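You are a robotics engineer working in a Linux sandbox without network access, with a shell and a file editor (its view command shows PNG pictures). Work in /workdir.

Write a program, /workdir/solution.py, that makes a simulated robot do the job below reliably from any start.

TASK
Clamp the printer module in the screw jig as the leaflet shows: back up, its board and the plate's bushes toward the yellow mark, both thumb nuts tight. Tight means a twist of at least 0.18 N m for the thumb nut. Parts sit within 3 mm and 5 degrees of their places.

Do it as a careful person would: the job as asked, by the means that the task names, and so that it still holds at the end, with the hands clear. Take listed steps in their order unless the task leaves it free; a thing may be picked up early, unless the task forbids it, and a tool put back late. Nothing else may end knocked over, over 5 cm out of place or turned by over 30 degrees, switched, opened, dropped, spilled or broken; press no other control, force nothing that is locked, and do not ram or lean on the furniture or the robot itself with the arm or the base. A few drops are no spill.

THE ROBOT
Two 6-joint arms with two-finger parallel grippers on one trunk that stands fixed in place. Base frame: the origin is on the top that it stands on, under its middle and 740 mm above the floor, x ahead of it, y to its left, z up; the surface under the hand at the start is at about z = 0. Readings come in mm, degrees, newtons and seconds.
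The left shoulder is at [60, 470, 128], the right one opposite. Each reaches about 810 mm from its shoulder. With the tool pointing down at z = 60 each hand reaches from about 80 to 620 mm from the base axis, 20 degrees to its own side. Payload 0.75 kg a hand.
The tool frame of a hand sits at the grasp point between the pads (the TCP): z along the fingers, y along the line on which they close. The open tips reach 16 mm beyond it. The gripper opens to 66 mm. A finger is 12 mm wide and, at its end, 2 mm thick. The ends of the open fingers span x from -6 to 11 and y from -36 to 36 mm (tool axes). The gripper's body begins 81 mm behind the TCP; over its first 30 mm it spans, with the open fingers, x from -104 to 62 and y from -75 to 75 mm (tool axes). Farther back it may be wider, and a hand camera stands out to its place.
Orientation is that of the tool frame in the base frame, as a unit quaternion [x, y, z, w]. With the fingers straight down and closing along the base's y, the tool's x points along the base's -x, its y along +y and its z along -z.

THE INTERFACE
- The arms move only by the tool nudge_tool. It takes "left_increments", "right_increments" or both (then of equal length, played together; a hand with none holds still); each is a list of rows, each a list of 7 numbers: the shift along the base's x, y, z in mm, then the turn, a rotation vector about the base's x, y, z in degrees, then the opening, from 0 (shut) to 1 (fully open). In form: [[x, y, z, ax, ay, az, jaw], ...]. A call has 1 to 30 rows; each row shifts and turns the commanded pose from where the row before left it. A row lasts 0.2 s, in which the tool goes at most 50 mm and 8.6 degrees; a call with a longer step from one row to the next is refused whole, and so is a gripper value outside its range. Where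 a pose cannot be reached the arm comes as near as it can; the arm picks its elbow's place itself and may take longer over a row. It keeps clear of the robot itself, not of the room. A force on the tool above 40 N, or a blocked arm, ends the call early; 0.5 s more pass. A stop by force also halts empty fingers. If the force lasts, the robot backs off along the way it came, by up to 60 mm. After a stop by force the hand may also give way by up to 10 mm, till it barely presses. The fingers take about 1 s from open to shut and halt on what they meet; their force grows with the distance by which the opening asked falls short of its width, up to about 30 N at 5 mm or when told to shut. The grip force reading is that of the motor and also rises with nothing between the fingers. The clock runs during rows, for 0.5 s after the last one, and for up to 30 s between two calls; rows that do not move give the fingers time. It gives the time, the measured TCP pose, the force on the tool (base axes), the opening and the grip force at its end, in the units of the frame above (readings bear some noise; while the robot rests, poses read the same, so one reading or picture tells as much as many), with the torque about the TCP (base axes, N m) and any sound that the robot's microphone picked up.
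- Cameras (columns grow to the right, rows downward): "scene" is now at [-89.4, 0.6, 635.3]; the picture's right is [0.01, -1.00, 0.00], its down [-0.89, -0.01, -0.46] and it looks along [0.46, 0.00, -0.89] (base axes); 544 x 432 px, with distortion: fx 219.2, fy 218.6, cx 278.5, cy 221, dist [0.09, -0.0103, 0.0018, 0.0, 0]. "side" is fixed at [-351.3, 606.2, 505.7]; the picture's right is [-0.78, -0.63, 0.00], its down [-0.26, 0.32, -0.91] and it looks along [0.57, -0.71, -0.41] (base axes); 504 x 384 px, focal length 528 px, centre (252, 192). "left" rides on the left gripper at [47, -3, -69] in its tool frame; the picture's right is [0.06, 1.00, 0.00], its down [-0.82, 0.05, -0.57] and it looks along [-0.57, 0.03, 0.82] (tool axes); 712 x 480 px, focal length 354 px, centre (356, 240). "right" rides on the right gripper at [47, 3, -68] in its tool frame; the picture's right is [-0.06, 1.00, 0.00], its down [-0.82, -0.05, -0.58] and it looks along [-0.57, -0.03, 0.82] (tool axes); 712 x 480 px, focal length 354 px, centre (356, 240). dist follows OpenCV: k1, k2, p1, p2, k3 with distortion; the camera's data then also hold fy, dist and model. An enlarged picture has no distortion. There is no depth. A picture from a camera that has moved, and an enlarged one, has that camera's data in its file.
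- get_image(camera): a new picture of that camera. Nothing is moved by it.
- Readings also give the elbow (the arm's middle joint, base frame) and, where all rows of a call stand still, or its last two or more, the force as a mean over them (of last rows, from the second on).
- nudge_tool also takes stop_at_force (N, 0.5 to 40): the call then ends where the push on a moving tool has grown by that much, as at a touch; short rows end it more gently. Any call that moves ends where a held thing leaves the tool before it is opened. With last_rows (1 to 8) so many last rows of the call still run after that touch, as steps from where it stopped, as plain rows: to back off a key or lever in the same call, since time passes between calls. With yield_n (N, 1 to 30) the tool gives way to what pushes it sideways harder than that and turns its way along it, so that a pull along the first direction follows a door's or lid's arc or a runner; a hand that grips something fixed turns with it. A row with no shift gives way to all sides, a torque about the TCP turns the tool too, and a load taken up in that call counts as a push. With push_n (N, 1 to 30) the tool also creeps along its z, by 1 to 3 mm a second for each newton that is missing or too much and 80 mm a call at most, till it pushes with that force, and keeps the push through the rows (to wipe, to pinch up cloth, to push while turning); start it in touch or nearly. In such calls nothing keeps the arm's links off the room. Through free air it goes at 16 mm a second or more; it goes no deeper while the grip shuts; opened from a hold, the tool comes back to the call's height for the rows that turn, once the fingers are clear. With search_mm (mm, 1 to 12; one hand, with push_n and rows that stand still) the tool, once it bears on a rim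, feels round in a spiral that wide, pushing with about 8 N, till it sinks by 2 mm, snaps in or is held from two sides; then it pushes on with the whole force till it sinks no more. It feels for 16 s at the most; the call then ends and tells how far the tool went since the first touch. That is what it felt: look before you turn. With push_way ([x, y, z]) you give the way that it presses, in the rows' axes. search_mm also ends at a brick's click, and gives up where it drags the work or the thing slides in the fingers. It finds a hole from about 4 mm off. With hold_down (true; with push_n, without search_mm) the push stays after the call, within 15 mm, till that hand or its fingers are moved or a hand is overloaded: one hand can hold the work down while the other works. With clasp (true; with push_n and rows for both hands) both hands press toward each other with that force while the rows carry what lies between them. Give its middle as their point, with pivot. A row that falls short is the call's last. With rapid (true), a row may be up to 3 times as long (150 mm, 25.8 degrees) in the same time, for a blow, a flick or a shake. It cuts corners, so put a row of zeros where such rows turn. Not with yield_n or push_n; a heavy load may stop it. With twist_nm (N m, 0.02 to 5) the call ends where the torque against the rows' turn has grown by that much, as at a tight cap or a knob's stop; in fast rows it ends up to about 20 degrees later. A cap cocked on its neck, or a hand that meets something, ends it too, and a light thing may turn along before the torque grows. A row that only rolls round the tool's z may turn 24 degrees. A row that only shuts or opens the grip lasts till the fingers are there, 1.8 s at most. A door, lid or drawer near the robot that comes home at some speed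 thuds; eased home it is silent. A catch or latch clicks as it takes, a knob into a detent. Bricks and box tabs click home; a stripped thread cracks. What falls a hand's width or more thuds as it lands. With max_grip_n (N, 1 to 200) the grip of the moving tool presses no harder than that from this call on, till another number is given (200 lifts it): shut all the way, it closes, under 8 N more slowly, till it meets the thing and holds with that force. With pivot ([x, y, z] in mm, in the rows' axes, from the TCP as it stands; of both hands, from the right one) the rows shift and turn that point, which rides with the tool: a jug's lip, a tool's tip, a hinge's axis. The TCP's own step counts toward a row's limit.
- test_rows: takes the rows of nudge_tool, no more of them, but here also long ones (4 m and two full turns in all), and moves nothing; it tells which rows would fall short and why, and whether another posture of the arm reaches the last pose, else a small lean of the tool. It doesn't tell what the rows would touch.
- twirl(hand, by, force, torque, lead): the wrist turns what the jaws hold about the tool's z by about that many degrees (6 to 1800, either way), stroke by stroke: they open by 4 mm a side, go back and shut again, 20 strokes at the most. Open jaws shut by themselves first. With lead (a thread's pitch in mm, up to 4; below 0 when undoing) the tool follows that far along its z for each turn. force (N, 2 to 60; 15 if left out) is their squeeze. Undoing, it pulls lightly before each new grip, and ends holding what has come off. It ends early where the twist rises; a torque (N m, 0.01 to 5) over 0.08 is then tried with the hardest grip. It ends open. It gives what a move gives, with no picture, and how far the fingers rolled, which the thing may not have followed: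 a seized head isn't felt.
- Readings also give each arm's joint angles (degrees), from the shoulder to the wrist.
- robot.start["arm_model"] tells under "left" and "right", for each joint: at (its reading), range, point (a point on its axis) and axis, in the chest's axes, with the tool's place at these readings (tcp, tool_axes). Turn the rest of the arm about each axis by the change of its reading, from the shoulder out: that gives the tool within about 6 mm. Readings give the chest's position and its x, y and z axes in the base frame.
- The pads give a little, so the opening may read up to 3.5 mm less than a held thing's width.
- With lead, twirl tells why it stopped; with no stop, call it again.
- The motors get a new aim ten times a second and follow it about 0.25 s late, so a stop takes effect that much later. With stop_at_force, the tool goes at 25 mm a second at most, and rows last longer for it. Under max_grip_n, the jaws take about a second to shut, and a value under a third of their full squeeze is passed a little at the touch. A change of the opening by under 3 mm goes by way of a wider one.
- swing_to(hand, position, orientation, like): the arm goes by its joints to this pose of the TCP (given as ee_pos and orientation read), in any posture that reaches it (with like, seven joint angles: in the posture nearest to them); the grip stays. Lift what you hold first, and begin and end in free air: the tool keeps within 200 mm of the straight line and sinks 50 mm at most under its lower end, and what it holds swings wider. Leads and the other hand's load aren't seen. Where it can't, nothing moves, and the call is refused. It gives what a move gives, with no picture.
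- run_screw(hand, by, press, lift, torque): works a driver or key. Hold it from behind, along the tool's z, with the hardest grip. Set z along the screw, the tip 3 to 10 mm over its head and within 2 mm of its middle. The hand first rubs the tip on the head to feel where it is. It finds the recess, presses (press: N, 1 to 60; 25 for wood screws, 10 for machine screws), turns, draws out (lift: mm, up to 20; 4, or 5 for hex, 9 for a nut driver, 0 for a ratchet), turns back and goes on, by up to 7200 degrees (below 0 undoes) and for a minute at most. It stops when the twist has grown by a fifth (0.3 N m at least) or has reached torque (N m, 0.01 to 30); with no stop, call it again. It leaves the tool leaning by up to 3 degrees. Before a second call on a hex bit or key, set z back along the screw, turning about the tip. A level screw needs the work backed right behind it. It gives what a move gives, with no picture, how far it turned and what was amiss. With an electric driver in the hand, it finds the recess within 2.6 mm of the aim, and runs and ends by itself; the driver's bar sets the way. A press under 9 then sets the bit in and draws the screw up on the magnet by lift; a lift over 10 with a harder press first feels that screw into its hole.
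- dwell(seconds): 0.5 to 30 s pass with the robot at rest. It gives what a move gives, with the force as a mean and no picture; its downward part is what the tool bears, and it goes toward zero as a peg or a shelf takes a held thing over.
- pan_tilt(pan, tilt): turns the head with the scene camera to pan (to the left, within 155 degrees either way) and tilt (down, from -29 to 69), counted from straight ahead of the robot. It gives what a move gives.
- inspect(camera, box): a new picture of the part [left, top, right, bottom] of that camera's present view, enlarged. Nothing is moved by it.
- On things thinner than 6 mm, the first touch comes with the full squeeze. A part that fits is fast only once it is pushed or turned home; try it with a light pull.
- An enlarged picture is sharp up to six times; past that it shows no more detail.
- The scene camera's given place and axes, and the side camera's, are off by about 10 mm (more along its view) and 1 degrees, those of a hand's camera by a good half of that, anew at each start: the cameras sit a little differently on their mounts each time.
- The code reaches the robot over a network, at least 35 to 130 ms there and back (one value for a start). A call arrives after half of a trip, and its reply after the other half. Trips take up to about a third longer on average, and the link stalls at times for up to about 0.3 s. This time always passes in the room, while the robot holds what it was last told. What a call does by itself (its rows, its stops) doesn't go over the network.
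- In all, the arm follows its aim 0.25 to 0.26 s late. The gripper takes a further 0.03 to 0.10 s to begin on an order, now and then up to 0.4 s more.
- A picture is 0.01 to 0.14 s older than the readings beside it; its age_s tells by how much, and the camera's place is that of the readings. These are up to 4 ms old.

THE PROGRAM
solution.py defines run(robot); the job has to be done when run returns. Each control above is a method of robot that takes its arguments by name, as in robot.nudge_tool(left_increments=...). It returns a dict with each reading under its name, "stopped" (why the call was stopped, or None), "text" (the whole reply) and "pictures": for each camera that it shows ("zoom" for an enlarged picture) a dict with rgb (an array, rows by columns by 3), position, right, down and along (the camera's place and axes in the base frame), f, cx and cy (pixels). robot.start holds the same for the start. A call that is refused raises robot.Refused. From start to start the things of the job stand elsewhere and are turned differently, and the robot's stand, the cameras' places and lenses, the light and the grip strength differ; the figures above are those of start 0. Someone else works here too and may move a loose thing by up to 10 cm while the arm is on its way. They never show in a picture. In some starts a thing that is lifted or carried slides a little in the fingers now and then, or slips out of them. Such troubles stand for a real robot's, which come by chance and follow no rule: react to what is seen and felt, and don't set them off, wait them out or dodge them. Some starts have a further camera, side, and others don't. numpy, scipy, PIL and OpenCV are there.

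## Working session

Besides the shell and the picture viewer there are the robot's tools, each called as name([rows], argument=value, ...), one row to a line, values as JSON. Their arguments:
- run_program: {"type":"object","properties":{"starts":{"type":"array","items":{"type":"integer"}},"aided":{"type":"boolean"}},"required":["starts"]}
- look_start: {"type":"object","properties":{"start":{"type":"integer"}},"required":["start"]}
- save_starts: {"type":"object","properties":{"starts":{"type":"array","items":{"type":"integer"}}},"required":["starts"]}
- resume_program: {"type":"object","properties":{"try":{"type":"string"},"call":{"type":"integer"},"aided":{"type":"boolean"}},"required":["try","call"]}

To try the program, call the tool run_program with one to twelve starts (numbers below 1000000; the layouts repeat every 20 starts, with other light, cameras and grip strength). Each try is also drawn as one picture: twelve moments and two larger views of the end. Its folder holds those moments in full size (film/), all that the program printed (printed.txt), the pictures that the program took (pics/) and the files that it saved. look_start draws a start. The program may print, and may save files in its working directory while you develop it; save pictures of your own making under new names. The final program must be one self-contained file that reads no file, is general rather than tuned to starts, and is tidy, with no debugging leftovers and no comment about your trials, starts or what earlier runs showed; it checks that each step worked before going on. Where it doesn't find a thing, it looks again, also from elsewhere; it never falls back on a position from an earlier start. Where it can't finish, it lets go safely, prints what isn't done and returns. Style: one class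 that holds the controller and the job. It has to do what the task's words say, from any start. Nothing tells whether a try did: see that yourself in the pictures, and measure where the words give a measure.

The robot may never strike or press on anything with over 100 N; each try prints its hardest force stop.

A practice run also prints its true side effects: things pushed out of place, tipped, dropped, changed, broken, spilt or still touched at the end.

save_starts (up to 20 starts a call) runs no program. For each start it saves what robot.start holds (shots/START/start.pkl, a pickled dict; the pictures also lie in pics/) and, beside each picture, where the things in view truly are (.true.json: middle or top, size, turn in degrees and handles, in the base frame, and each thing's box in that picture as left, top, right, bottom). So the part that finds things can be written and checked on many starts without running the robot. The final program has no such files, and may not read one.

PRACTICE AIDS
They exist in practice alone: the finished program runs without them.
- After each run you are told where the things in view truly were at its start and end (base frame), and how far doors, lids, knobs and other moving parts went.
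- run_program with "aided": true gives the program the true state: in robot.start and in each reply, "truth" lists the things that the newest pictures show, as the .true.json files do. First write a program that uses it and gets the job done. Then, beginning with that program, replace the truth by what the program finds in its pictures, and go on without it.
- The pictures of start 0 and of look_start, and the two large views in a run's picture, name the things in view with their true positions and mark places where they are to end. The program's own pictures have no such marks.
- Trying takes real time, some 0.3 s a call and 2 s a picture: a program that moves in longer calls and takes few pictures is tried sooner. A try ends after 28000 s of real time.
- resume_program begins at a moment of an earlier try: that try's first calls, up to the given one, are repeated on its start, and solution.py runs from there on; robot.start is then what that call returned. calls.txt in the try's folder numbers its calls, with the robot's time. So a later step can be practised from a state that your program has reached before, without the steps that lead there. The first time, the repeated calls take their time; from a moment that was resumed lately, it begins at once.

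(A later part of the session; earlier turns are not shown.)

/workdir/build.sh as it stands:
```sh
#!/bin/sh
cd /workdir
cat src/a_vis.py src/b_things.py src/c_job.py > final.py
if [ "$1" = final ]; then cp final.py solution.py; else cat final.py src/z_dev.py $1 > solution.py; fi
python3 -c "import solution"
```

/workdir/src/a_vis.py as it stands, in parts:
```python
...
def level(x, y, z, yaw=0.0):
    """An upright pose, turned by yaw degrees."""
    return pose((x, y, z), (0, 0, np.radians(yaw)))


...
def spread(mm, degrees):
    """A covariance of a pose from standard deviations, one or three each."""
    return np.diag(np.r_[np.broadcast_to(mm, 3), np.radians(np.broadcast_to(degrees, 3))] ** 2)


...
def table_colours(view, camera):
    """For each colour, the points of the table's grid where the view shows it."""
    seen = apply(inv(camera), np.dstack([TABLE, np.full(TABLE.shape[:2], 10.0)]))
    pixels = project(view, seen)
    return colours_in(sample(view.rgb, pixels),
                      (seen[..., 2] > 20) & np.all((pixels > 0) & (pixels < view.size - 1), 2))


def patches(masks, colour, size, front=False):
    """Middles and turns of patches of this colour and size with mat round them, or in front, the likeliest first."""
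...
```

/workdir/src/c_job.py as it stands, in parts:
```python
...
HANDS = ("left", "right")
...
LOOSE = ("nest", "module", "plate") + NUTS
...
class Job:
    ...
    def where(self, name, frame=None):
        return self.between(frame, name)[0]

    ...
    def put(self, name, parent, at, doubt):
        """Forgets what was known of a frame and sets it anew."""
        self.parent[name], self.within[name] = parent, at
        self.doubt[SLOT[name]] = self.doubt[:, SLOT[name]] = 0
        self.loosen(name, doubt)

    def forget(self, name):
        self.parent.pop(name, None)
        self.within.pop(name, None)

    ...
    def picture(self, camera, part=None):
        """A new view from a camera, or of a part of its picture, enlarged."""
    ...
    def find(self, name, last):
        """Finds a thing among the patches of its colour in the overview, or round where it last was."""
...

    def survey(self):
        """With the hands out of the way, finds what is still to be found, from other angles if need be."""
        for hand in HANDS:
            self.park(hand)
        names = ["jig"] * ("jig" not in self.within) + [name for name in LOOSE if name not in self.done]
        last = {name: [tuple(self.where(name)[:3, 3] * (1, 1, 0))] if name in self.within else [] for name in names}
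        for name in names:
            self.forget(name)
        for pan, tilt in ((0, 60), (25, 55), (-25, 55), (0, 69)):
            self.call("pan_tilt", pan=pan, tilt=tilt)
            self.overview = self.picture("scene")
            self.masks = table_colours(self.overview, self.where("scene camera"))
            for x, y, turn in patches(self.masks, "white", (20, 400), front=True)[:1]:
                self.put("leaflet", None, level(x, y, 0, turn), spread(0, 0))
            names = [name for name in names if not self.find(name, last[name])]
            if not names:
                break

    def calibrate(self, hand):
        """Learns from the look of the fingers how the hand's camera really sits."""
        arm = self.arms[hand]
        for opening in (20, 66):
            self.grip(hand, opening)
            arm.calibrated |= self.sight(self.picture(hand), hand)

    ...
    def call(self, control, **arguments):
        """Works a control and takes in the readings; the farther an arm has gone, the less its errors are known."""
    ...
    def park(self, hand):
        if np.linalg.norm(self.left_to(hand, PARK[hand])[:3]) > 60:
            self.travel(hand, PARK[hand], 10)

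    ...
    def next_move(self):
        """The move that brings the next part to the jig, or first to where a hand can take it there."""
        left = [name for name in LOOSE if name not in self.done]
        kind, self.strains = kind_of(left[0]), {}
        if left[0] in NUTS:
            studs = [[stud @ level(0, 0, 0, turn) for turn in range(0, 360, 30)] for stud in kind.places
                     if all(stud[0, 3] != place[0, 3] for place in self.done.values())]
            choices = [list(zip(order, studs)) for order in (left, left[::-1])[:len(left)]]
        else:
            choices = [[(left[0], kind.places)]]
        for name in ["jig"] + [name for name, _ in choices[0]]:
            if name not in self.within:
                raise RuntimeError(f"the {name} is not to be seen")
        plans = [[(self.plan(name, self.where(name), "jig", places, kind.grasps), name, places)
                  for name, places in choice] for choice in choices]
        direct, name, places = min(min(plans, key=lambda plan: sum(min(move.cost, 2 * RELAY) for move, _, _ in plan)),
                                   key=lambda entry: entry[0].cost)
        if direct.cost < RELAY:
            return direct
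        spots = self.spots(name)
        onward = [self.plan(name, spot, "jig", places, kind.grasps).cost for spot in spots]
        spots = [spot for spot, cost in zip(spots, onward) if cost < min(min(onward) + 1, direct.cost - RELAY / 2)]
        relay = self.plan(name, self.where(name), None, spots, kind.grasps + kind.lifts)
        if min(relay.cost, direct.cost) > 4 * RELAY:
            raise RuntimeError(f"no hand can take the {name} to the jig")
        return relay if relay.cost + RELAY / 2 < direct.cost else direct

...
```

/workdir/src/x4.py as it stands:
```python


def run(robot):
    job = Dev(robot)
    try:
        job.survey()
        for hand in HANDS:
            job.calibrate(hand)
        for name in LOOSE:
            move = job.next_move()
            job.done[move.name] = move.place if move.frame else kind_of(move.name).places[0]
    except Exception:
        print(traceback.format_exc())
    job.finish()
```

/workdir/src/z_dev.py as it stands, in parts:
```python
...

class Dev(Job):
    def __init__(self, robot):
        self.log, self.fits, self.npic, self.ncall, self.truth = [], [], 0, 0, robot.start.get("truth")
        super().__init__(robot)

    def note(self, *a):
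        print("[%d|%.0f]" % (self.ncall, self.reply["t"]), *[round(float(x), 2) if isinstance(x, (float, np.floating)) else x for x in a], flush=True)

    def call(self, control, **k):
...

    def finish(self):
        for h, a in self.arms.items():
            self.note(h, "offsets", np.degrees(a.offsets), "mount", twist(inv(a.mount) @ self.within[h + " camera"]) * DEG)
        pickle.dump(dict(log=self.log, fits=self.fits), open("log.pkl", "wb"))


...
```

```bash
cd /workdir && python3 - <<'E'
s=open('src/c_job.py').read()
a=s.index("    def survey(self):"); b=s.index("    def calibrate(self, hand):")
s=s[:a]+'''    def look_round(self, pan=0, tilt=60):
        """With the hands out of the way, takes an overview of the table."""
        for hand in HANDS:
            self.park(hand)
        self.call("pan_tilt", pan=pan, tilt=tilt)
        self.overview = self.picture("scene")
        self.masks = table_colours(self.overview, self.where("scene camera"))
        for x, y, turn in patches(self.masks, "white", (20, 400), front=True)[:1]:
            self.put("leaflet", None, level(x, y, 0, turn), spread(0, 0))

    def survey(self):
        """Finds the jig and the parts that are not yet in it, from other angles if need be."""
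        names = ["jig"] * ("jig" not in self.within) + [name for name in LOOSE if name not in self.done]
        last = {name: [tuple(self.where(name)[:3, 3] * (1, 1, 0))] if name in self.within else [] for name in names}
        for name in names:
            self.forget(name)
        for pan, tilt in ((0, 60), (25, 55), (-25, 55), (0, 69)):
            self.look_round(pan, tilt)
            names = [name for name in names if not self.find(name, last[name])]
            if not names:
                break

'''+s[b:]
s=s.replace('''        spots = self.spots(name)
        onward''','''        self.look_round()
        spots = self.spots(name)
        onward''')
open('src/c_job.py','w').write(s)
E
./build.sh src/x4.py
```

```text
(no output)
```

run_program(starts=[25,33], aided=true)

```text
start 25: the program ran to its end; ended at 28 s after 21 calls; force stops 0; side effects: none; picture: runs/015_start25/film.png
truly, at the start (base frame, mm): module nest middle [224.0, 147.0, 11.0], turned 37.0 degrees; bare printer module middle [437.0, 139.0, 16.0], turned 76.0 degrees; guide plate middle [419.0, -169.0, 11.0], turned 114.0 degrees; thumb nut middle [444.0, 44.0, 8.0], turned -86.0 degrees; thumb nut middle [322.0, -151.0, 8.0], turned -79.0 degrees; screw jig leaflet middle [617.0, 38.0, 133.0], turned -92.0 degrees; solder reel middle [515.0, -410.0, 15.0], turned 130.0 degrees; top case middle [315.0, 500.0, 16.0], turned -88.0 degrees; pink display cloth middle [594.0, 438.0, 20.0]
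truly, at the end (base frame, mm): module nest middle [224.0, 147.0, 11.0], turned 37.0 degrees; bare printer module middle [437.0, 139.0, 16.0], turned 76.0 degrees; guide plate middle [419.0, -169.0, 11.0], turned 114.0 degrees; thumb nut middle [444.0, 44.0, 8.0], turned -86.0 degrees; thumb nut middle [322.0, -151.0, 8.0], turned -79.0 degrees; top case middle [315.0, 500.0, 16.0], turned -88.0 degrees; solder reel middle [515.0, -410.0, 15.0], turned 130.0 degrees; solder reel middle [545.0, -500.0, 15.0], turned 90.0 degrees; pink display cloth middle [594.0, 438.0, 20.0]; display middle [365.0, 625.0, 5.0], turned -93.0 degrees; printer cover middle [465.0, 610.0, 18.0], turned -86.0 degrees; keypad middle [270.0, 625.0, 7.0], turned -85.0 degrees; solder reel middle [625.0, -440.0, 15.0], turned 170.0 degrees; bottom case middle [345.0, 760.0, 25.0], turned -90.0 degrees
.    0.  ]
[2|4]     step l 209.4 left [-1.03 -1.99 -0.89  0.    0.11 -0.23] lag [ 0.28 -1.7   0.25 -0.03 -0.31  0.02] F [10.2, -3.8, 5.2]
[3|5] swing right [0. 0. 0. 0. 0. 0.]
[4|8]     step r 206.8 left [ 0.67 -0.16  0.01 -0.23  0.11 -0.11] lag [-0.06 -1.48 -0.14 -0.01 -0.07  0.02] F [9.4, 4.2, 4.5]
[7|9] FIND jig True [310.14  10.94  -0.  ] tilt 0 4 [(0.99, 7), (0.94, 7), (0.94, 7)] 6.5s true []
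[8|9] FIND nest True [221.75 149.93  -0.01] tilt 0 4 [(0.99, 8), (0.99, 8), (0.99, 8)] 4.7s true [('nest', [224.0, 147.0, 11.0], 37.0, 0)]
[9|9] FIND module True [432.6  140.83  -0.  ] tilt 0 4 [(0.9, 9), (0.89, 9), (0.88, 9)] 2.9s true [('module', [437.0, 139.0, 16.0], 76.0, 180)]
[10|9] FIND plate True [ 423.52 -164.28   -0.  ] tilt 0 4 [(0.85, 10), (0.84, 10), (0.84, 10)] 3.9s true [('plate', [419.0, -169.0, 11.0], 114.0, 0)]
[11|9] FIND nut 1 True [442.07  45.42  -0.01] tilt 0 4 [(0.97, 11), (0.97, 11), (0.97, 11)] 3.4s true [('nut', [444.0, 44.0, 8.0], -86.0, 0), ('nut', [322.0, -151.0, 8.0], -79.0, 0)]
[13|9] FIND nut 2 True [ 319.54 -148.53   -0.  ] tilt 0 8 [(0.98, 13), (0.98, 13), (0.97, 13)] 4.6s true [('nut', [444.0, 44.0, 8.0], -86.0, 0), ('nut', [322.0, -151.0, 8.0], -79.0, 0)]
[14|21] grip left 20 -> 19.7 0.0
[15|21]   see left l sup 0.94 n 288 sur 2.32 [  1.7   -3.97 -10.45  -0.06  -0.18   0.62] 
[16|24] grip left 66 -> 65.9 0.0
[17|24]   see left l sup 0.95 n 286 sur 0.94 [ 0.36  0.08 -0.73  0.07 -0.1  -0.08] 
[18|26] grip right 20 -> 19.6 0.0
[19|26]   see right r sup 0.87 n 203 sur 1.45 [-4.52 -1.63  4.12 -0.48 -0.46  0.05] 
[20|28] grip right 66 -> 66.2 0.1
[21|28]   see right r sup 0.87 n 207 sur 0.52 [-0.03 -0.05  0.06 -0.23 -0.18 -0.02] 
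[21|28] PLAN nest [223.12 150.    -0.01] left cost 1.23 grasp [-43.7   26.15  23.94] [-0.   -0.98  0.21] to jig [ 0.  0. 12.] 1.8s
[21|28] PLAN module [432.85 141.69  -0.  ] left cost 0.05 grasp [ 3.4  2.3 25. ] [-1.  0. -0.] to jig [ 0.   0.  16.5] 0.1s
[21|28] PLAN plate [ 423.82 -164.27   -0.  ] right cost 1.45 grasp [ 0.  -3.4 26. ] [-0.  1. -0.] to jig [ 0.   0.  49.5] 0.6s
[21|28] PLAN nut 2 [ 319.54 -148.53   -0.  ] right cost 0.05 grasp [ 0.  0. 20.] [-0.87  0.5  -0.  ] to jig [58.   0.  55.5] 1.9s
[21|28] PLAN nut 1 [442.13  45.47  -0.01] left cost 1.31 grasp [ 0.  0. 20.] [ 0.  1. -0.] to jig [-58.    0.   55.5] 0.7s
[21|28] left offsets [-0.  0.  0.  0.  0.  0.] mount [ 3.81 -4.27 10.3   0.21  0.01 -0.28]
[21|28] right offsets [ 0.  0.  0. -0.  0. -0.] mount [ 1.68 -0.79 -6.1   0.37 -0.2  -0.39]

start 33: the program ran to its end; ended at 29 s after 21 calls; force stops 0; side effects: none; picture: runs/015_start33/film.png
truly, at the start (base frame, mm): module nest middle [204.0, 298.0, 11.0], turned -118.0 degrees; bare printer module middle [351.0, 171.0, 16.0], turned 117.0 degrees; guide plate middle [267.0, -190.0, 11.0], turned -110.0 degrees; thumb nut middle [354.0, 57.0, 8.0], turned 143.0 degrees; thumb nut middle [324.0, -63.0, 8.0], turned 23.0 degrees; screw jig leaflet middle [524.0, 10.0, 133.0], turned -90.0 degrees; pink display cloth middle [494.0, 438.0, 20.0]; top case middle [215.0, 500.0, 16.0], turned -88.0 degrees; solder reel middle [415.0, -410.0, 15.0], turned 130.0 degrees
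truly, at the end (base frame, mm): module nest middle [204.0, 298.0, 11.0], turned -118.0 degrees; bare printer module middle [351.0, 171.0, 16.0], turned 117.0 degrees; guide plate middle [267.0, -190.0, 11.0], turned -110.0 degrees; thumb nut middle [354.0, 57.0, 8.0], turned 143.0 degrees; thumb nut middle [324.0, -63.0, 8.0], turned 23.0 degrees; solder reel middle [415.0, -410.0, 15.0], turned 130.0 degrees; pink display cloth middle [494.0, 438.0, 20.0]; solder reel middle [445.0, -500.0, 15.0], turned 90.0 degrees; top case middle [215.0, 500.0, 16.0], turned -88.0 degrees; solder reel middle [525.0, -440.0, 15.0], turned 170.0 degrees; printer cover middle [365.0, 610.0, 18.0], turned -86.0 degrees; display middle [265.0, 625.0, 5.0], turned -93.0 degrees; keypad middle [170.0, 625.0, 7.0], turned -85.0 degrees; screw jig leaflet middle [524.0, 10.0, 133.0], turned -90.0 degrees

[2|4]     step l 197.2 left [ 0.3  -0.21 -0.1   0.34  0.    0.11] lag [ 0.13 -1.57 -0.03 -0.25 -0.16  0.22] F [9.5, -3.2, 5.5]
[3|5] swing right [ 0.72 -0.03 -2.9  -0.23 -0.   -0.12]
[4|9]     step r 320.6 left [-0.43  0.5  -1.09 -0.    0.11 -0.  ] lag [-0.03 -1.69  0.28 -0.13 -0.35 -0.06] F [10.7, 4.6, 3.3]
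[7|10] FIND jig True [216.35  12.6   -0.  ] tilt 0 4 [(1.0, 7), (1.0, 7), (1.0, 7)] 6.2s true []
[8|10] FIND nest True [208.97 302.43   0.  ] tilt 0 4 [(1.0, 8), (0.99, 8), (0.99, 8)] 4.9s true [('nest', [204.0, 298.0, 11.0], -118.0, 0)]
[9|10] FIND module True [352.84 171.97   0.  ] tilt 0 4 [(0.92, 9), (0.91, 9), (0.41, 9)] 2.8s true [('module', [351.0, 171.0, 16.0], 117.0, 180)]
[10|10] FIND plate True [ 259.73 -185.03    0.01] tilt 0 4 [(0.88, 10), (0.87, 10), (0.86, 10)] 4.0s true [('plate', [267.0, -190.0, 11.0], -110.0, 0)]
[11|10] FIND nut 1 True [325.49 -60.99  -0.  ] tilt 0 4 [(1.0, 11), (1.0, 11), (1.0, 11)] 3.1s true [('nut', [354.0, 57.0, 8.0], 143.0, 0), ('nut', [324.0, -63.0, 8.0], 23.0, 0)]
[13|10] FIND nut 2 True [357.2  58.5  -0. ] tilt 0 8 [(1.0, 13), (1.0, 12), (1.0, 12)] 4.7s true [('nut', [354.0, 57.0, 8.0], 143.0, 0), ('nut', [324.0, -63.0, 8.0], 23.0, 0)]
[14|23] grip left 20 -> 20.2 0.0
[15|23]   see left l sup 0.77 n 174 sur 1.56 [-6.91  1.5   4.61 -0.19  0.12  0.32] 
[16|25] grip left 66 -> 66.0 0.1
[17|25]   see left l sup 0.89 n 208 sur 0.57 [-0.18  0.05  0.45 -0.05  0.12 -0.21] 
[18|27] grip right 20 -> 19.5 0.1
[19|27]   see right r sup 0.47 n 124 sur 0.66 [ 1.79  1.72 -1.58 -0.16 -0.12  0.02] BAD
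[20|29] grip right 66 -> 65.8 0.0
[21|29]   see right r sup 0.79 n 244 sur 2.05 [  6.15   0.8  -11.91  -0.33  -0.19  -0.15] 
[21|29] PLAN nest [210.01 302.97   0.01] left cost 1.24 grasp [-43.7   26.15  23.94] [-0.   -0.98  0.21] to jig [ 0.  0. 12.] 1.8s
[21|29] PLAN module [352.86 172.14   0.  ] left cost 0.0 grasp [ 3.4  2.3 25. ] [-1.  0. -0.] to jig [ 0.   0.  16.5] 0.1s
[21|29] PLAN plate [ 259.99 -185.13    0.01] right cost 0.2 grasp [ 0.   3.4 26. ] [-0. -1. -0.] to jig [ 0.   0.  49.5] 0.5s
[21|29] PLAN nut 1 [325.57 -61.03  -0.  ] right cost 0.05 grasp [ 0.  0. 20.] [-0.5  -0.87 -0.  ] to jig [58.   0.  55.5] 2.2s
[21|29] PLAN nut 2 [357.2  58.5  -0. ] left cost 0.05 grasp [ 0.  0. 20.] [-0.87  0.5  -0.  ] to jig [-58.    0.   55.5] 0.7s
[21|29] left offsets [-0. -0.  0.  0.  0. -0.] mount [-0.74 -3.12 -8.22 -0.09 -0.2  -0.15]
[21|29] right offsets [ 0.  0.  0. -0.  0. -0.] mount [-0.21 -1.62 13.31  0.11 -0.22 -0.06]
```

```bash
cd /workdir && python3 - <<'E'
s=open('src/z_dev.py').read()
s=s.replace('''else x for x in a], flush=True)''','''else x for x in a], file=NOTES, flush=True)''')
s=s.replace("class Dev(Job):","NOTES = None\n\n\nclass Dev(Job):")
s=s.replace('''        self.log, self.fits, self.npic''','''        global NOTES
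        NOTES = open("notes.txt", "w")
        self.log, self.fits, self.npic''')
s=s.replace('''    def finish(self):
''','''    def finish(self):
        print("tight", self.tight, "done", list(self.done), "troubles", [l.split("TROUBLE")[1].strip() for l in open("notes.txt") if "TROUBLE" in l])
''')
open('src/z_dev.py','w').write(s)
E
./build.sh
```

```text
(no output)
```

run_program(starts=[6,8,9,11,12,13,14,15,16,17,18,19], aided=true)

```text
start 6: the program ran to its end; ended at 1365 s after 889 calls; force stops 1, the hardest at 40 N; side effects: none; picture: runs/016_start6/film.png
truly, at the start (base frame, mm): module nest middle [110.0, 156.0, 11.0], turned 87.0 degrees; bare printer module middle [334.0, 184.0, 16.0], turned 62.0 degrees; guide plate middle [183.0, -161.0, 11.0], turned 161.0 degrees; thumb nut middle [186.0, 127.0, 8.0], turned 52.0 degrees; thumb nut middle [395.0, -172.0, 8.0], turned -177.0 degrees; screw jig leaflet middle [566.0, -49.0, 133.0], turned -90.0 degrees; top case middle [265.0, 450.0, 16.0], turned -88.0 degrees; pink display cloth middle [544.0, 388.0, 20.0]; solder reel middle [465.0, -460.0, 15.0], turned 130.0 degrees
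truly, at the end (base frame, mm): module nest middle [265.0, -40.0, 23.0], turned 90.0 degrees; bare printer module middle [267.0, -41.0, 33.0], turned 90.0 degrees; guide plate middle [273.0, -39.0, 60.0], turned -90.0 degrees; thumb nut middle [265.0, 18.0, 63.0], turned 135.0 degrees; thumb nut middle [265.0, -98.0, 63.0], turned -81.0 degrees; top case middle [265.0, 450.0, 16.0], turned -88.0 degrees; solder reel middle [465.0, -460.0, 15.0], turned 130.0 degrees; pink display cloth middle [544.0, 388.0, 20.0]; printer cover middle [415.0, 560.0, 18.0], turned -86.0 degrees; display middle [315.0, 575.0, 5.0], turned -93.0 degrees; solder reel middle [495.0, -550.0, 15.0], turned 90.0 degrees; keypad middle [220.0, 575.0, 7.0], turned -85.0 degrees; solder reel middle [575.0, -490.0, 15.0], turned 170.0 degrees; bottom case middle [295.0, 710.0, 25.0], turned -90.0 degrees; screw jig leaflet middle [566.0, -49.0, 133.0], turned -90.0 degrees
tight {'nut 1', 'nut 2'} done ['nest', 'module', 'plate', 'nut 1', 'nut 2'] troubles ['the fingers do not get round the nest', 'the fingers do not get round the nest', 'the fingers do not get round the nest', 'the fingers do not get round the nest', 'the nest does not go into its place', 'the nest is not in the hand as it should be', 'the left arm was stopped']

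start 8: the program ran to its end; ended at 585 s after 355 calls; force stops 0; side effects: none; picture: runs/016_start8/film.png
truly, at the start (base frame, mm): module nest middle [130.0, -9.0, 11.0], turned 98.0 degrees; bare printer module middle [408.0, 163.0, 16.0], turned 89.0 degrees; guide plate middle [281.0, -322.0, 11.0], turned -164.0 degrees; thumb nut middle [431.0, -148.0, 8.0], turned -57.0 degrees; thumb nut middle [220.0, -102.0, 8.0], turned -79.0 degrees; screw jig leaflet middle [624.0, -40.0, 133.0], turned -90.0 degrees
truly, at the end (base frame, mm): module nest middle [315.0, -40.0, 23.0], turned 90.0 degrees; bare printer module middle [317.0, -41.0, 33.0], turned 90.0 degrees; guide plate middle [322.0, -39.0, 60.0], turned -90.0 degrees; thumb nut middle [315.0, -98.0, 63.0], turned 49.0 degrees; thumb nut middle [315.0, 18.0, 63.0], turned 39.0 degrees; top case middle [315.0, 450.0, 16.0], turned -88.0 degrees; solder reel middle [515.0, -460.0, 15.0], turned 130.0 degrees; display middle [365.0, 575.0, 5.0], turned -93.0 degrees; keypad middle [270.0, 575.0, 7.0], turned -85.0 degrees; printer cover middle [465.0, 560.0, 18.0], turned -86.0 degrees; pink display cloth middle [594.0, 388.0, 20.0]; solder reel middle [545.0, -550.0, 15.0], turned 90.0 degrees; solder reel middle [625.0, -490.0, 15.0], turned 170.0 degrees; bottom case middle [345.0, 710.0, 25.0], turned -90.0 degrees
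tight {'nut 1', 'nut 2'} done ['nest', 'module', 'plate', 'nut 1', 'nut 2'] troubles ['the nest is not in the hand as it should be']

start 9: the program ran to its end; ended at 549 s after 326 calls; force stops 0; side effects: none; picture: runs/016_start9/film.png
truly, at the start (base frame, mm): module nest middle [444.0, 35.0, 11.0], turned -79.0 degrees; bare printer module middle [347.0, 223.0, 16.0], turned 87.0 degrees; guide plate middle [282.0, -339.0, 11.0], turned 82.0 degrees; thumb nut middle [357.0, 134.0, 8.0], turned -85.0 degrees; thumb nut middle [180.0, -36.0, 8.0], turned 87.0 degrees; screw jig leaflet middle [630.0, 28.0, 133.0], turned -90.0 degrees; solder reel middle [515.0, -410.0, 15.0], turned 130.0 degrees; top case middle [315.0, 500.0, 16.0], turned -88.0 degrees
truly, at the end (base frame, mm): module nest middle [315.0, 10.0, 23.0], turned -90.0 degrees; bare printer module middle [318.0, 10.0, 33.0], turned 90.0 degrees; guide plate middle [323.0, 11.0, 60.0], turned -90.0 degrees; thumb nut middle [315.0, 68.0, 63.0], turned 3.0 degrees; thumb nut middle [315.0, -48.0, 63.0], turned 120.0 degrees; top case middle [315.0, 500.0, 16.0], turned -88.0 degrees; solder reel middle [515.0, -410.0, 15.0], turned 130.0 degrees; solder reel middle [545.0, -500.0, 15.0], turned 90.0 degrees; display middle [365.0, 625.0, 5.0], turned -93.0 degrees; pink display cloth middle [594.0, 438.0, 20.0]; keypad middle [270.0, 625.0, 7.0], turned -85.0 degrees; printer cover middle [465.0, 610.0, 18.0], turned -86.0 degrees; solder reel middle [625.0, -440.0, 15.0], turned 170.0 degrees; bottom case middle [345.0, 760.0, 25.0], turned -90.0 degrees
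tight {'nut 2', 'nut 1'} done ['nest', 'module', 'plate', 'nut 2', 'nut 1'] troubles []

start 11: the program ran to its end; ended at 702 s after 429 calls; force stops 0; side effects: none; picture: runs/016_start11/film.png
truly, at the start (base frame, mm): module nest middle [242.0, 222.0, 11.0], turned 143.0 degrees; bare printer module middle [426.0, 168.0, 16.0], turned 102.0 degrees; guide plate middle [362.0, -218.0, 11.0], turned 93.0 degrees; thumb nut middle [228.0, 101.0, 8.0], turned -91.0 degrees; thumb nut middle [274.0, -137.0, 8.0], turned -117.0 degrees; screw jig leaflet middle [602.0, -70.0, 133.0], turned -95.0 degrees; top case middle [315.0, 500.0, 16.0], turned -88.0 degrees; solder reel middle [515.0, -410.0, 15.0], turned 130.0 degrees
truly, at the end (base frame, mm): module nest middle [315.0, 10.0, 23.0], turned -90.0 degrees; bare printer module middle [318.0, 10.0, 33.0], turned 90.0 degrees; guide plate middle [323.0, 11.0, 60.0], turned -90.0 degrees; thumb nut middle [315.0, 68.0, 63.0], turned -15.0 degrees; thumb nut middle [315.0, -48.0, 63.0], turned -46.0 degrees; top case middle [315.0, 500.0, 16.0], turned -88.0 degrees; solder reel middle [515.0, -410.0, 15.0], turned 130.0 degrees; solder reel middle [545.0, -500.0, 15.0], turned 90.0 degrees; pink display cloth middle [594.0, 438.0, 20.0]; display middle [365.0, 625.0, 5.0], turned -93.0 degrees; printer cover middle [465.0, 610.0, 18.0], turned -86.0 degrees; keypad middle [270.0, 625.0, 7.0], turned -85.0 degrees; solder reel middle [625.0, -440.0, 15.0], turned 170.0 degrees; screw jig leaflet middle [602.0, -70.0, 133.0], turned -95.0 degrees; bottom case middle [345.0, 760.0, 25.0], turned -90.0 degrees
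tight {'nut 1', 'nut 2'} done ['nest', 'module', 'plate', 'nut 1', 'nut 2'] troubles ['the fingers do not get round the nest', 'the fingers do not get round the nest', 'the left arm was stopped']

start 12: the program ran to its end; ended at 935 s after 557 calls; force stops 0; side effects: none; picture: runs/016_start12/film.png
truly, at the start (base frame, mm): module nest middle [299.0, 249.0, 11.0], turned -26.0 degrees; bare printer module middle [380.0, 103.0, 16.0], turned 89.0 degrees; guide plate middle [361.0, -196.0, 11.0], turned 18.0 degrees; thumb nut middle [156.0, 116.0, 8.0], turned -154.0 degrees; thumb nut middle [383.0, -30.0, 8.0], turned -121.0 degrees; screw jig leaflet middle [578.0, -65.0, 133.0], turned -89.0 degrees; top case middle [265.0, 450.0, 16.0], turned -88.0 degrees; pink display cloth middle [544.0, 388.0, 20.0]; solder reel middle [465.0, -460.0, 15.0], turned 130.0 degrees
truly, at the end (base frame, mm): module nest middle [265.0, -40.0, 23.0], turned 90.0 degrees; bare printer module middle [268.0, -41.0, 33.0], turned 90.0 degrees; guide plate middle [273.0, -40.0, 60.0], turned -90.0 degrees; thumb nut middle [265.0, 18.0, 63.0], turned -68.0 degrees; thumb nut middle [265.0, -98.0, 63.0], turned -56.0 degrees; top case middle [265.0, 450.0, 16.0], turned -88.0 degrees; solder reel middle [465.0, -460.0, 15.0], turned 130.0 degrees; pink display cloth middle [544.0, 388.0, 20.0]; printer cover middle [415.0, 560.0, 18.0], turned -86.0 degrees; display middle [315.0, 575.0, 5.0], turned -93.0 degrees; solder reel middle [495.0, -550.0, 15.0], turned 90.0 degrees; keypad middle [220.0, 575.0, 7.0], turned -85.0 degrees; solder reel middle [575.0, -490.0, 15.0], turned 170.0 degrees; bottom case middle [295.0, 710.0, 25.0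], turned -90.0 degrees; screw jig leaflet middle [578.0, -65.0, 133.0], turned -89.0 degrees; terminal leaflet middle [589.0, 710.0, 133.0], turned -90.0 degrees
tight {'nut 2', 'nut 1'} done ['nest', 'module', 'plate', 'nut 1', 'nut 2'] troubles ['the fingers do not get round the nest', 'the fingers do not get round the nest', 'the fingers do not get round the nest', 'the fingers do not get round the nest', 'the fingers do not get round the nest', 'the right arm was stopped']

start 13: the program ran to its end; ended at 554 s after 331 calls; force stops 0; side effects: none; picture: runs/016_start13/film.png
truly, at the start (base frame, mm): module nest middle [204.0, 298.0, 11.0], turned -118.0 degrees; bare printer module middle [351.0, 171.0, 16.0], turned 117.0 degrees; guide plate middle [267.0, -190.0, 11.0], turned -110.0 degrees; thumb nut middle [354.0, 57.0, 8.0], turned 143.0 degrees; thumb nut middle [324.0, -63.0, 8.0], turned 23.0 degrees; screw jig leaflet middle [524.0, 10.0, 133.0], turned -90.0 degrees; top case middle [215.0, 500.0, 16.0], turned -88.0 degrees; pink display cloth middle [494.0, 438.0, 20.0]
truly, at the end (base frame, mm): module nest middle [215.0, 10.0, 23.0], turned -90.0 degrees; bare printer module middle [217.0, 10.0, 33.0], turned 90.0 degrees; guide plate middle [222.0, 10.0, 60.0], turned -90.0 degrees; thumb nut middle [215.0, 68.0, 63.0], turned -159.0 degrees; thumb nut middle [215.0, -48.0, 63.0], turned 106.0 degrees; solder reel middle [415.0, -410.0, 15.0], turned 130.0 degrees; solder reel middle [445.0, -500.0, 15.0], turned 90.0 degrees; pink display cloth middle [494.0, 438.0, 20.0]; top case middle [215.0, 500.0, 16.0], turned -88.0 degrees; solder reel middle [525.0, -440.0, 15.0], turned 170.0 degrees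; printer cover middle [365.0, 610.0, 18.0], turned -86.0 degrees; display middle [265.0, 625.0, 5.0], turned -93.0 degrees; keypad middle [170.0, 625.0, 7.0], turned -85.0 degrees; screw jig leaflet middle [524.0, 10.0, 133.0], turned -90.0 degrees
tight {'nut 2', 'nut 1'} done ['nest', 'module', 'plate', 'nut 2', 'nut 1'] troubles []

start 14: the program ran to its end; ended at 778 s after 445 calls; force stops 0; side effects: none; picture: runs/016_start14/film.png
truly, at the start (base frame, mm): module nest middle [257.0, 182.0, 11.0], turned -76.0 degrees; bare printer module middle [413.0, 117.0, 16.0], turned 69.0 degrees; guide plate middle [168.0, -314.0, 11.0], turned 13.0 degrees; thumb nut middle [395.0, -295.0, 8.0], turned -55.0 degrees; thumb nut middle [341.0, -226.0, 8.0], turned 165.0 degrees; screw jig leaflet middle [615.0, -57.0, 133.0], turned -89.0 degrees; top case middle [315.0, 400.0, 16.0], turned -88.0 degrees
truly, at the end (base frame, mm): module nest middle [315.0, -90.0, 23.0], turned 90.0 degrees; bare printer module middle [319.0, -90.0, 33.0], turned 90.0 degrees; guide plate middle [322.0, -90.0, 60.0], turned -90.0 degrees; thumb nut middle [315.0, -32.0, 63.0], turned 35.0 degrees; thumb nut middle [315.0, -148.0, 63.0], turned -121.0 degrees; top case middle [315.0, 400.0, 16.0], turned -88.0 degrees; display middle [365.0, 525.0, 5.0], turned -93.0 degrees; keypad middle [270.0, 525.0, 7.0], turned -85.0 degrees; printer cover middle [465.0, 510.0, 18.0], turned -86.0 degrees; solder reel middle [515.0, -510.0, 15.0], turned 130.0 degrees; pink display cloth middle [594.0, 338.0, 20.0]; bottom case middle [345.0, 660.0, 25.0], turned -90.0 degrees; solder reel middle [545.0, -600.0, 15.0], turned 90.0 degrees; solder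 reel middle [625.0, -540.0, 15.0], turned 170.0 degrees; screw jig leaflet middle [615.0, -57.0, 133.0], turned -89.0 degrees; terminal leaflet middle [639.0, 660.0, 133.0], turned -90.0 degrees
tight {'nut 1', 'nut 2'} done ['nest', 'module', 'plate', 'nut 1', 'nut 2'] troubles ['the module is not where it was', 'the right arm was stopped', 'the right arm was stopped']

start 15: the program ran to its end; ended at 684 s after 421 calls; force stops 1, the hardest at 40 N; side effects: none; picture: runs/016_start15/film.png
truly, at the start (base frame, mm): module nest middle [229.0, 240.0, 11.0], turned -172.0 degrees; bare printer module middle [397.0, 185.0, 16.0], turned 106.0 degrees; guide plate middle [302.0, -345.0, 11.0], turned -136.0 degrees; thumb nut middle [415.0, -158.0, 8.0], turned 30.0 degrees; thumb nut middle [425.0, -67.0, 8.0], turned 89.0 degrees; screw jig leaflet middle [616.0, -8.0, 133.0], turned -87.0 degrees; top case middle [315.0, 450.0, 16.0], turned -88.0 degrees; solder reel middle [515.0, -460.0, 15.0], turned 130.0 degrees
truly, at the end (base frame, mm): module nest middle [315.0, -40.0, 23.0], turned -90.0 degrees; bare printer module middle [318.0, -39.0, 33.0], turned 91.0 degrees; guide plate middle [323.0, -39.0, 60.0], turned -90.0 degrees; thumb nut middle [315.0, 18.0, 63.0], turned 127.0 degrees; thumb nut middle [315.0, -98.0, 63.0], turned -179.0 degrees; top case middle [315.0, 450.0, 16.0], turned -88.0 degrees; solder reel middle [515.0, -460.0, 15.0], turned 130.0 degrees; display middle [365.0, 575.0, 5.0], turned -93.0 degrees; printer cover middle [465.0, 560.0, 18.0], turned -86.0 degrees; keypad middle [270.0, 575.0, 7.0], turned -85.0 degrees; pink display cloth middle [594.0, 388.0, 20.0]; solder reel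 middle [545.0, -550.0, 15.0], turned 90.0 degrees; solder reel middle [625.0, -490.0, 15.0], turned 170.0 degrees; bottom case middle [345.0, 710.0, 25.0], turned -90.0 degrees
tight {'nut 2', 'nut 1'} done ['nest', 'module', 'plate', 'nut 2', 'nut 1'] troubles ['the fingers do not get round the nest', 'the right arm was stopped']

start 16: the program ran to its end; ended at 686 s after 409 calls; force stops 0; side effects: none; picture: runs/016_start16/film.png
truly, at the start (base frame, mm): module nest middle [118.0, -133.0, 11.0], turned 117.0 degrees; bare printer module middle [239.0, 122.0, 16.0], turned 61.0 degrees; guide plate middle [303.0, -226.0, 11.0], turned 58.0 degrees; thumb nut middle [342.0, -393.0, 8.0], turned 119.0 degrees; thumb nut middle [414.0, -127.0, 8.0], turned 144.0 degrees; solder reel middle [465.0, -460.0, 15.0], turned 130.0 degrees; solder reel middle [495.0, -550.0, 15.0], turned 90.0 degrees; screw jig leaflet middle [578.0, -33.0, 133.0], turned -89.0 degrees; solder reel middle [575.0, -490.0, 15.0], turned 170.0 degrees
truly, at the end (base frame, mm): module nest middle [265.0, -40.0, 23.0], turned 90.0 degrees; bare printer module middle [268.0, -40.0, 33.0], turned 90.0 degrees; guide plate middle [273.0, -40.0, 60.0], turned -90.0 degrees; thumb nut middle [265.0, -98.0, 63.0], turned -122.0 degrees; thumb nut middle [265.0, 18.0, 63.0], turned -116.0 degrees; top case middle [265.0, 450.0, 16.0], turned -88.0 degrees; solder reel middle [465.0, -460.0, 15.0], turned 130.0 degrees; pink display cloth middle [544.0, 388.0, 20.0]; printer cover middle [415.0, 560.0, 18.0], turned -86.0 degrees; display middle [315.0, 575.0, 5.0], turned -93.0 degrees; solder reel middle [495.0, -550.0, 15.0], turned 90.0 degrees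; keypad middle [220.0, 575.0, 7.0], turned -85.0 degrees; solder reel middle [575.0, -490.0, 15.0], turned 170.0 degrees; bottom case middle [295.0, 710.0, 25.0], turned -90.0 degrees; screw jig leaflet middle [578.0, -33.0, 133.0], turned -89.0 degrees; terminal leaflet middle [589.0, 710.0, 133.0], turned -90.0 degrees
tight {'nut 1', 'nut 2'} done ['nest', 'module', 'plate', 'nut 2', 'nut 1'] troubles ['the nest is not in the hand as it should be', 'the plate is not where it was']

start 17: the program ran to its end; ended at 591 s after 344 calls; force stops 0; side effects: none; picture: runs/016_start17/film.png
truly, at the start (base frame, mm): module nest middle [205.0, 250.0, 11.0], turned -17.0 degrees; bare printer module middle [431.0, 126.0, 16.0], turned 54.0 degrees; guide plate middle [483.0, -328.0, 11.0], turned -104.0 degrees; thumb nut middle [141.0, -125.0, 8.0], turned 167.0 degrees; thumb nut middle [163.0, 33.0, 8.0], turned 12.0 degrees; screw jig leaflet middle [616.0, -8.0, 133.0], turned -94.0 degrees; solder reel middle [515.0, -460.0, 15.0], turned 130.0 degrees; top case middle [315.0, 450.0, 16.0], turned -88.0 degrees; solder reel middle [545.0, -550.0, 15.0], turned 90.0 degrees; solder reel middle [625.0, -490.0, 15.0], turned 170.0 degrees
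truly, at the end (base frame, mm): module nest middle [315.0, -40.0, 23.0], turned -90.0 degrees; bare printer module middle [318.0, -40.0, 33.0], turned 90.0 degrees; guide plate middle [322.0, -40.0, 60.0], turned -90.0 degrees; thumb nut middle [315.0, -98.0, 63.0], turned -165.0 degrees; thumb nut middle [315.0, 18.0, 63.0], turned 90.0 degrees; top case middle [315.0, 450.0, 16.0], turned -88.0 degrees; solder reel middle [515.0, -460.0, 15.0], turned 130.0 degrees; display middle [365.0, 575.0, 5.0], turned -93.0 degrees; keypad middle [270.0, 575.0, 7.0], turned -85.0 degrees; printer cover middle [465.0, 560.0, 18.0], turned -86.0 degrees; pink display cloth middle [594.0, 388.0, 20.0]; solder reel middle [545.0, -550.0, 15.0], turned 90.0 degrees; solder reel middle [625.0, -490.0, 15.0], turned 170.0 degrees; bottom case middle [345.0, 710.0, 25.0], turned -90.0 degrees
tight {'nut 1', 'nut 2'} done ['nest', 'module', 'plate', 'nut 2', 'nut 1'] troubles ['the nut 1 is not where it was']

start 18: the program ran to its end; ended at 796 s after 458 calls; force stops 0; side effects: none; picture: runs/016_start18/film.png
truly, at the start (base frame, mm): module nest middle [268.0, 347.0, 11.0], turned 128.0 degrees; bare printer module middle [298.0, 170.0, 16.0], turned 69.0 degrees; guide plate middle [445.0, -73.0, 11.0], turned -112.0 degrees; thumb nut middle [455.0, 86.0, 8.0], turned -137.0 degrees; thumb nut middle [397.0, 87.0, 8.0], turned 99.0 degrees; top case middle [315.0, 500.0, 16.0], turned -88.0 degrees; pink display cloth middle [594.0, 438.0, 20.0]; screw jig leaflet middle [624.0, 10.0, 133.0], turned -90.0 degrees; printer cover middle [465.0, 610.0, 18.0], turned -86.0 degrees; display middle [365.0, 625.0, 5.0], turned -93.0 degrees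; keypad middle [270.0, 625.0, 7.0], turned -85.0 degrees
truly, at the end (base frame, mm): module nest middle [315.0, 10.0, 23.0], turned 90.0 degrees; bare printer module middle [317.0, 11.0, 33.0], turned 90.0 degrees; guide plate middle [323.0, 11.0, 60.0], turned -90.0 degrees; thumb nut middle [315.0, 68.0, 63.0], turned -56.0 degrees; thumb nut middle [315.0, -48.0, 63.0], turned 76.0 degrees; top case middle [315.0, 500.0, 16.0], turned -88.0 degrees; solder reel middle [515.0, -410.0, 15.0], turned 130.0 degrees; solder reel middle [545.0, -500.0, 15.0], turned 90.0 degrees; pink display cloth middle [594.0, 438.0, 20.0]; display middle [365.0, 625.0, 5.0], turned -93.0 degrees; printer cover middle [465.0, 610.0, 18.0], turned -86.0 degrees; keypad middle [270.0, 625.0, 7.0], turned -85.0 degrees; solder reel middle [625.0, -440.0, 15.0], turned 170.0 degrees
tight {'nut 1', 'nut 2'} done ['nest', 'module', 'plate', 'nut 1', 'nut 2'] troubles ['the fingers do not get round the nest', 'the fingers do not get round the nest', 'the left arm was stopped']

start 19: the program ran to its end; ended at 553 s after 332 calls; force stops 0; side effects: none; picture: runs/016_start19/film.png
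truly, at the start (base frame, mm): module nest middle [94.0, 181.0, 11.0], turned 125.0 degrees; bare printer module middle [243.0, 102.0, 16.0], turned 108.0 degrees; guide plate middle [275.0, -447.0, 11.0], turned 82.0 degrees; thumb nut middle [250.0, -248.0, 8.0], turned -54.0 degrees; thumb nut middle [316.0, -22.0, 8.0], turned 148.0 degrees; screw jig leaflet middle [504.0, -60.0, 133.0], turned -92.0 degrees; pink display cloth middle [494.0, 338.0, 20.0]; top case middle [215.0, 400.0, 16.0], turned -88.0 degrees; solder reel middle [415.0, -510.0, 15.0], turned 130.0 degrees
truly, at the end (base frame, mm): module nest middle [86.0, 182.0, 11.0], turned 123.0 degrees; bare printer module middle [243.0, 102.0, 16.0], turned 108.0 degrees; guide plate middle [275.0, -447.0, 11.0], turned 82.0 degrees; thumb nut middle [250.0, -248.0, 8.0], turned -54.0 degrees; thumb nut middle [316.0, -22.0, 8.0], turned 148.0 degrees; top case middle [215.0, 400.0, 16.0], turned -88.0 degrees; printer cover middle [365.0, 510.0, 18.0], turned -86.0 degrees; pink display cloth middle [494.0, 338.0, 20.0]; solder reel middle [415.0, -510.0, 15.0], turned 130.0 degrees; display middle [265.0, 525.0, 5.0], turned -93.0 degrees; solder reel middle [525.0, -540.0, 15.0], turned 170.0 degrees; solder reel middle [445.0, -600.0, 15.0], turned 90.0 degrees; keypad middle [170.0, 525.0, 7.0], turned -85.0 degrees; terminal leaflet middle [538.0, 660.0, 133.0], turned -90.0 degrees; screw jig leaflet middle [504.0, -60.0, 133.0], turned -92.0 degrees; bottom case middle [245.0, 660.0, 25.0], turned -90.0 degrees
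tight set() done [] troubles ['the left hand does not get where it has to go', 'the left hand does not get where it has to go', 'the left hand does not get where it has to go', 'the left hand does not get where it has to go', 'the fingers do not get round the nest', 'the fingers do not get round the nest', 'the fingers do not get round the nest', 'the left hand does not get where it has to go', 'the nest is not in the hand as it should be', 'the fingers do not get round the nest']
```

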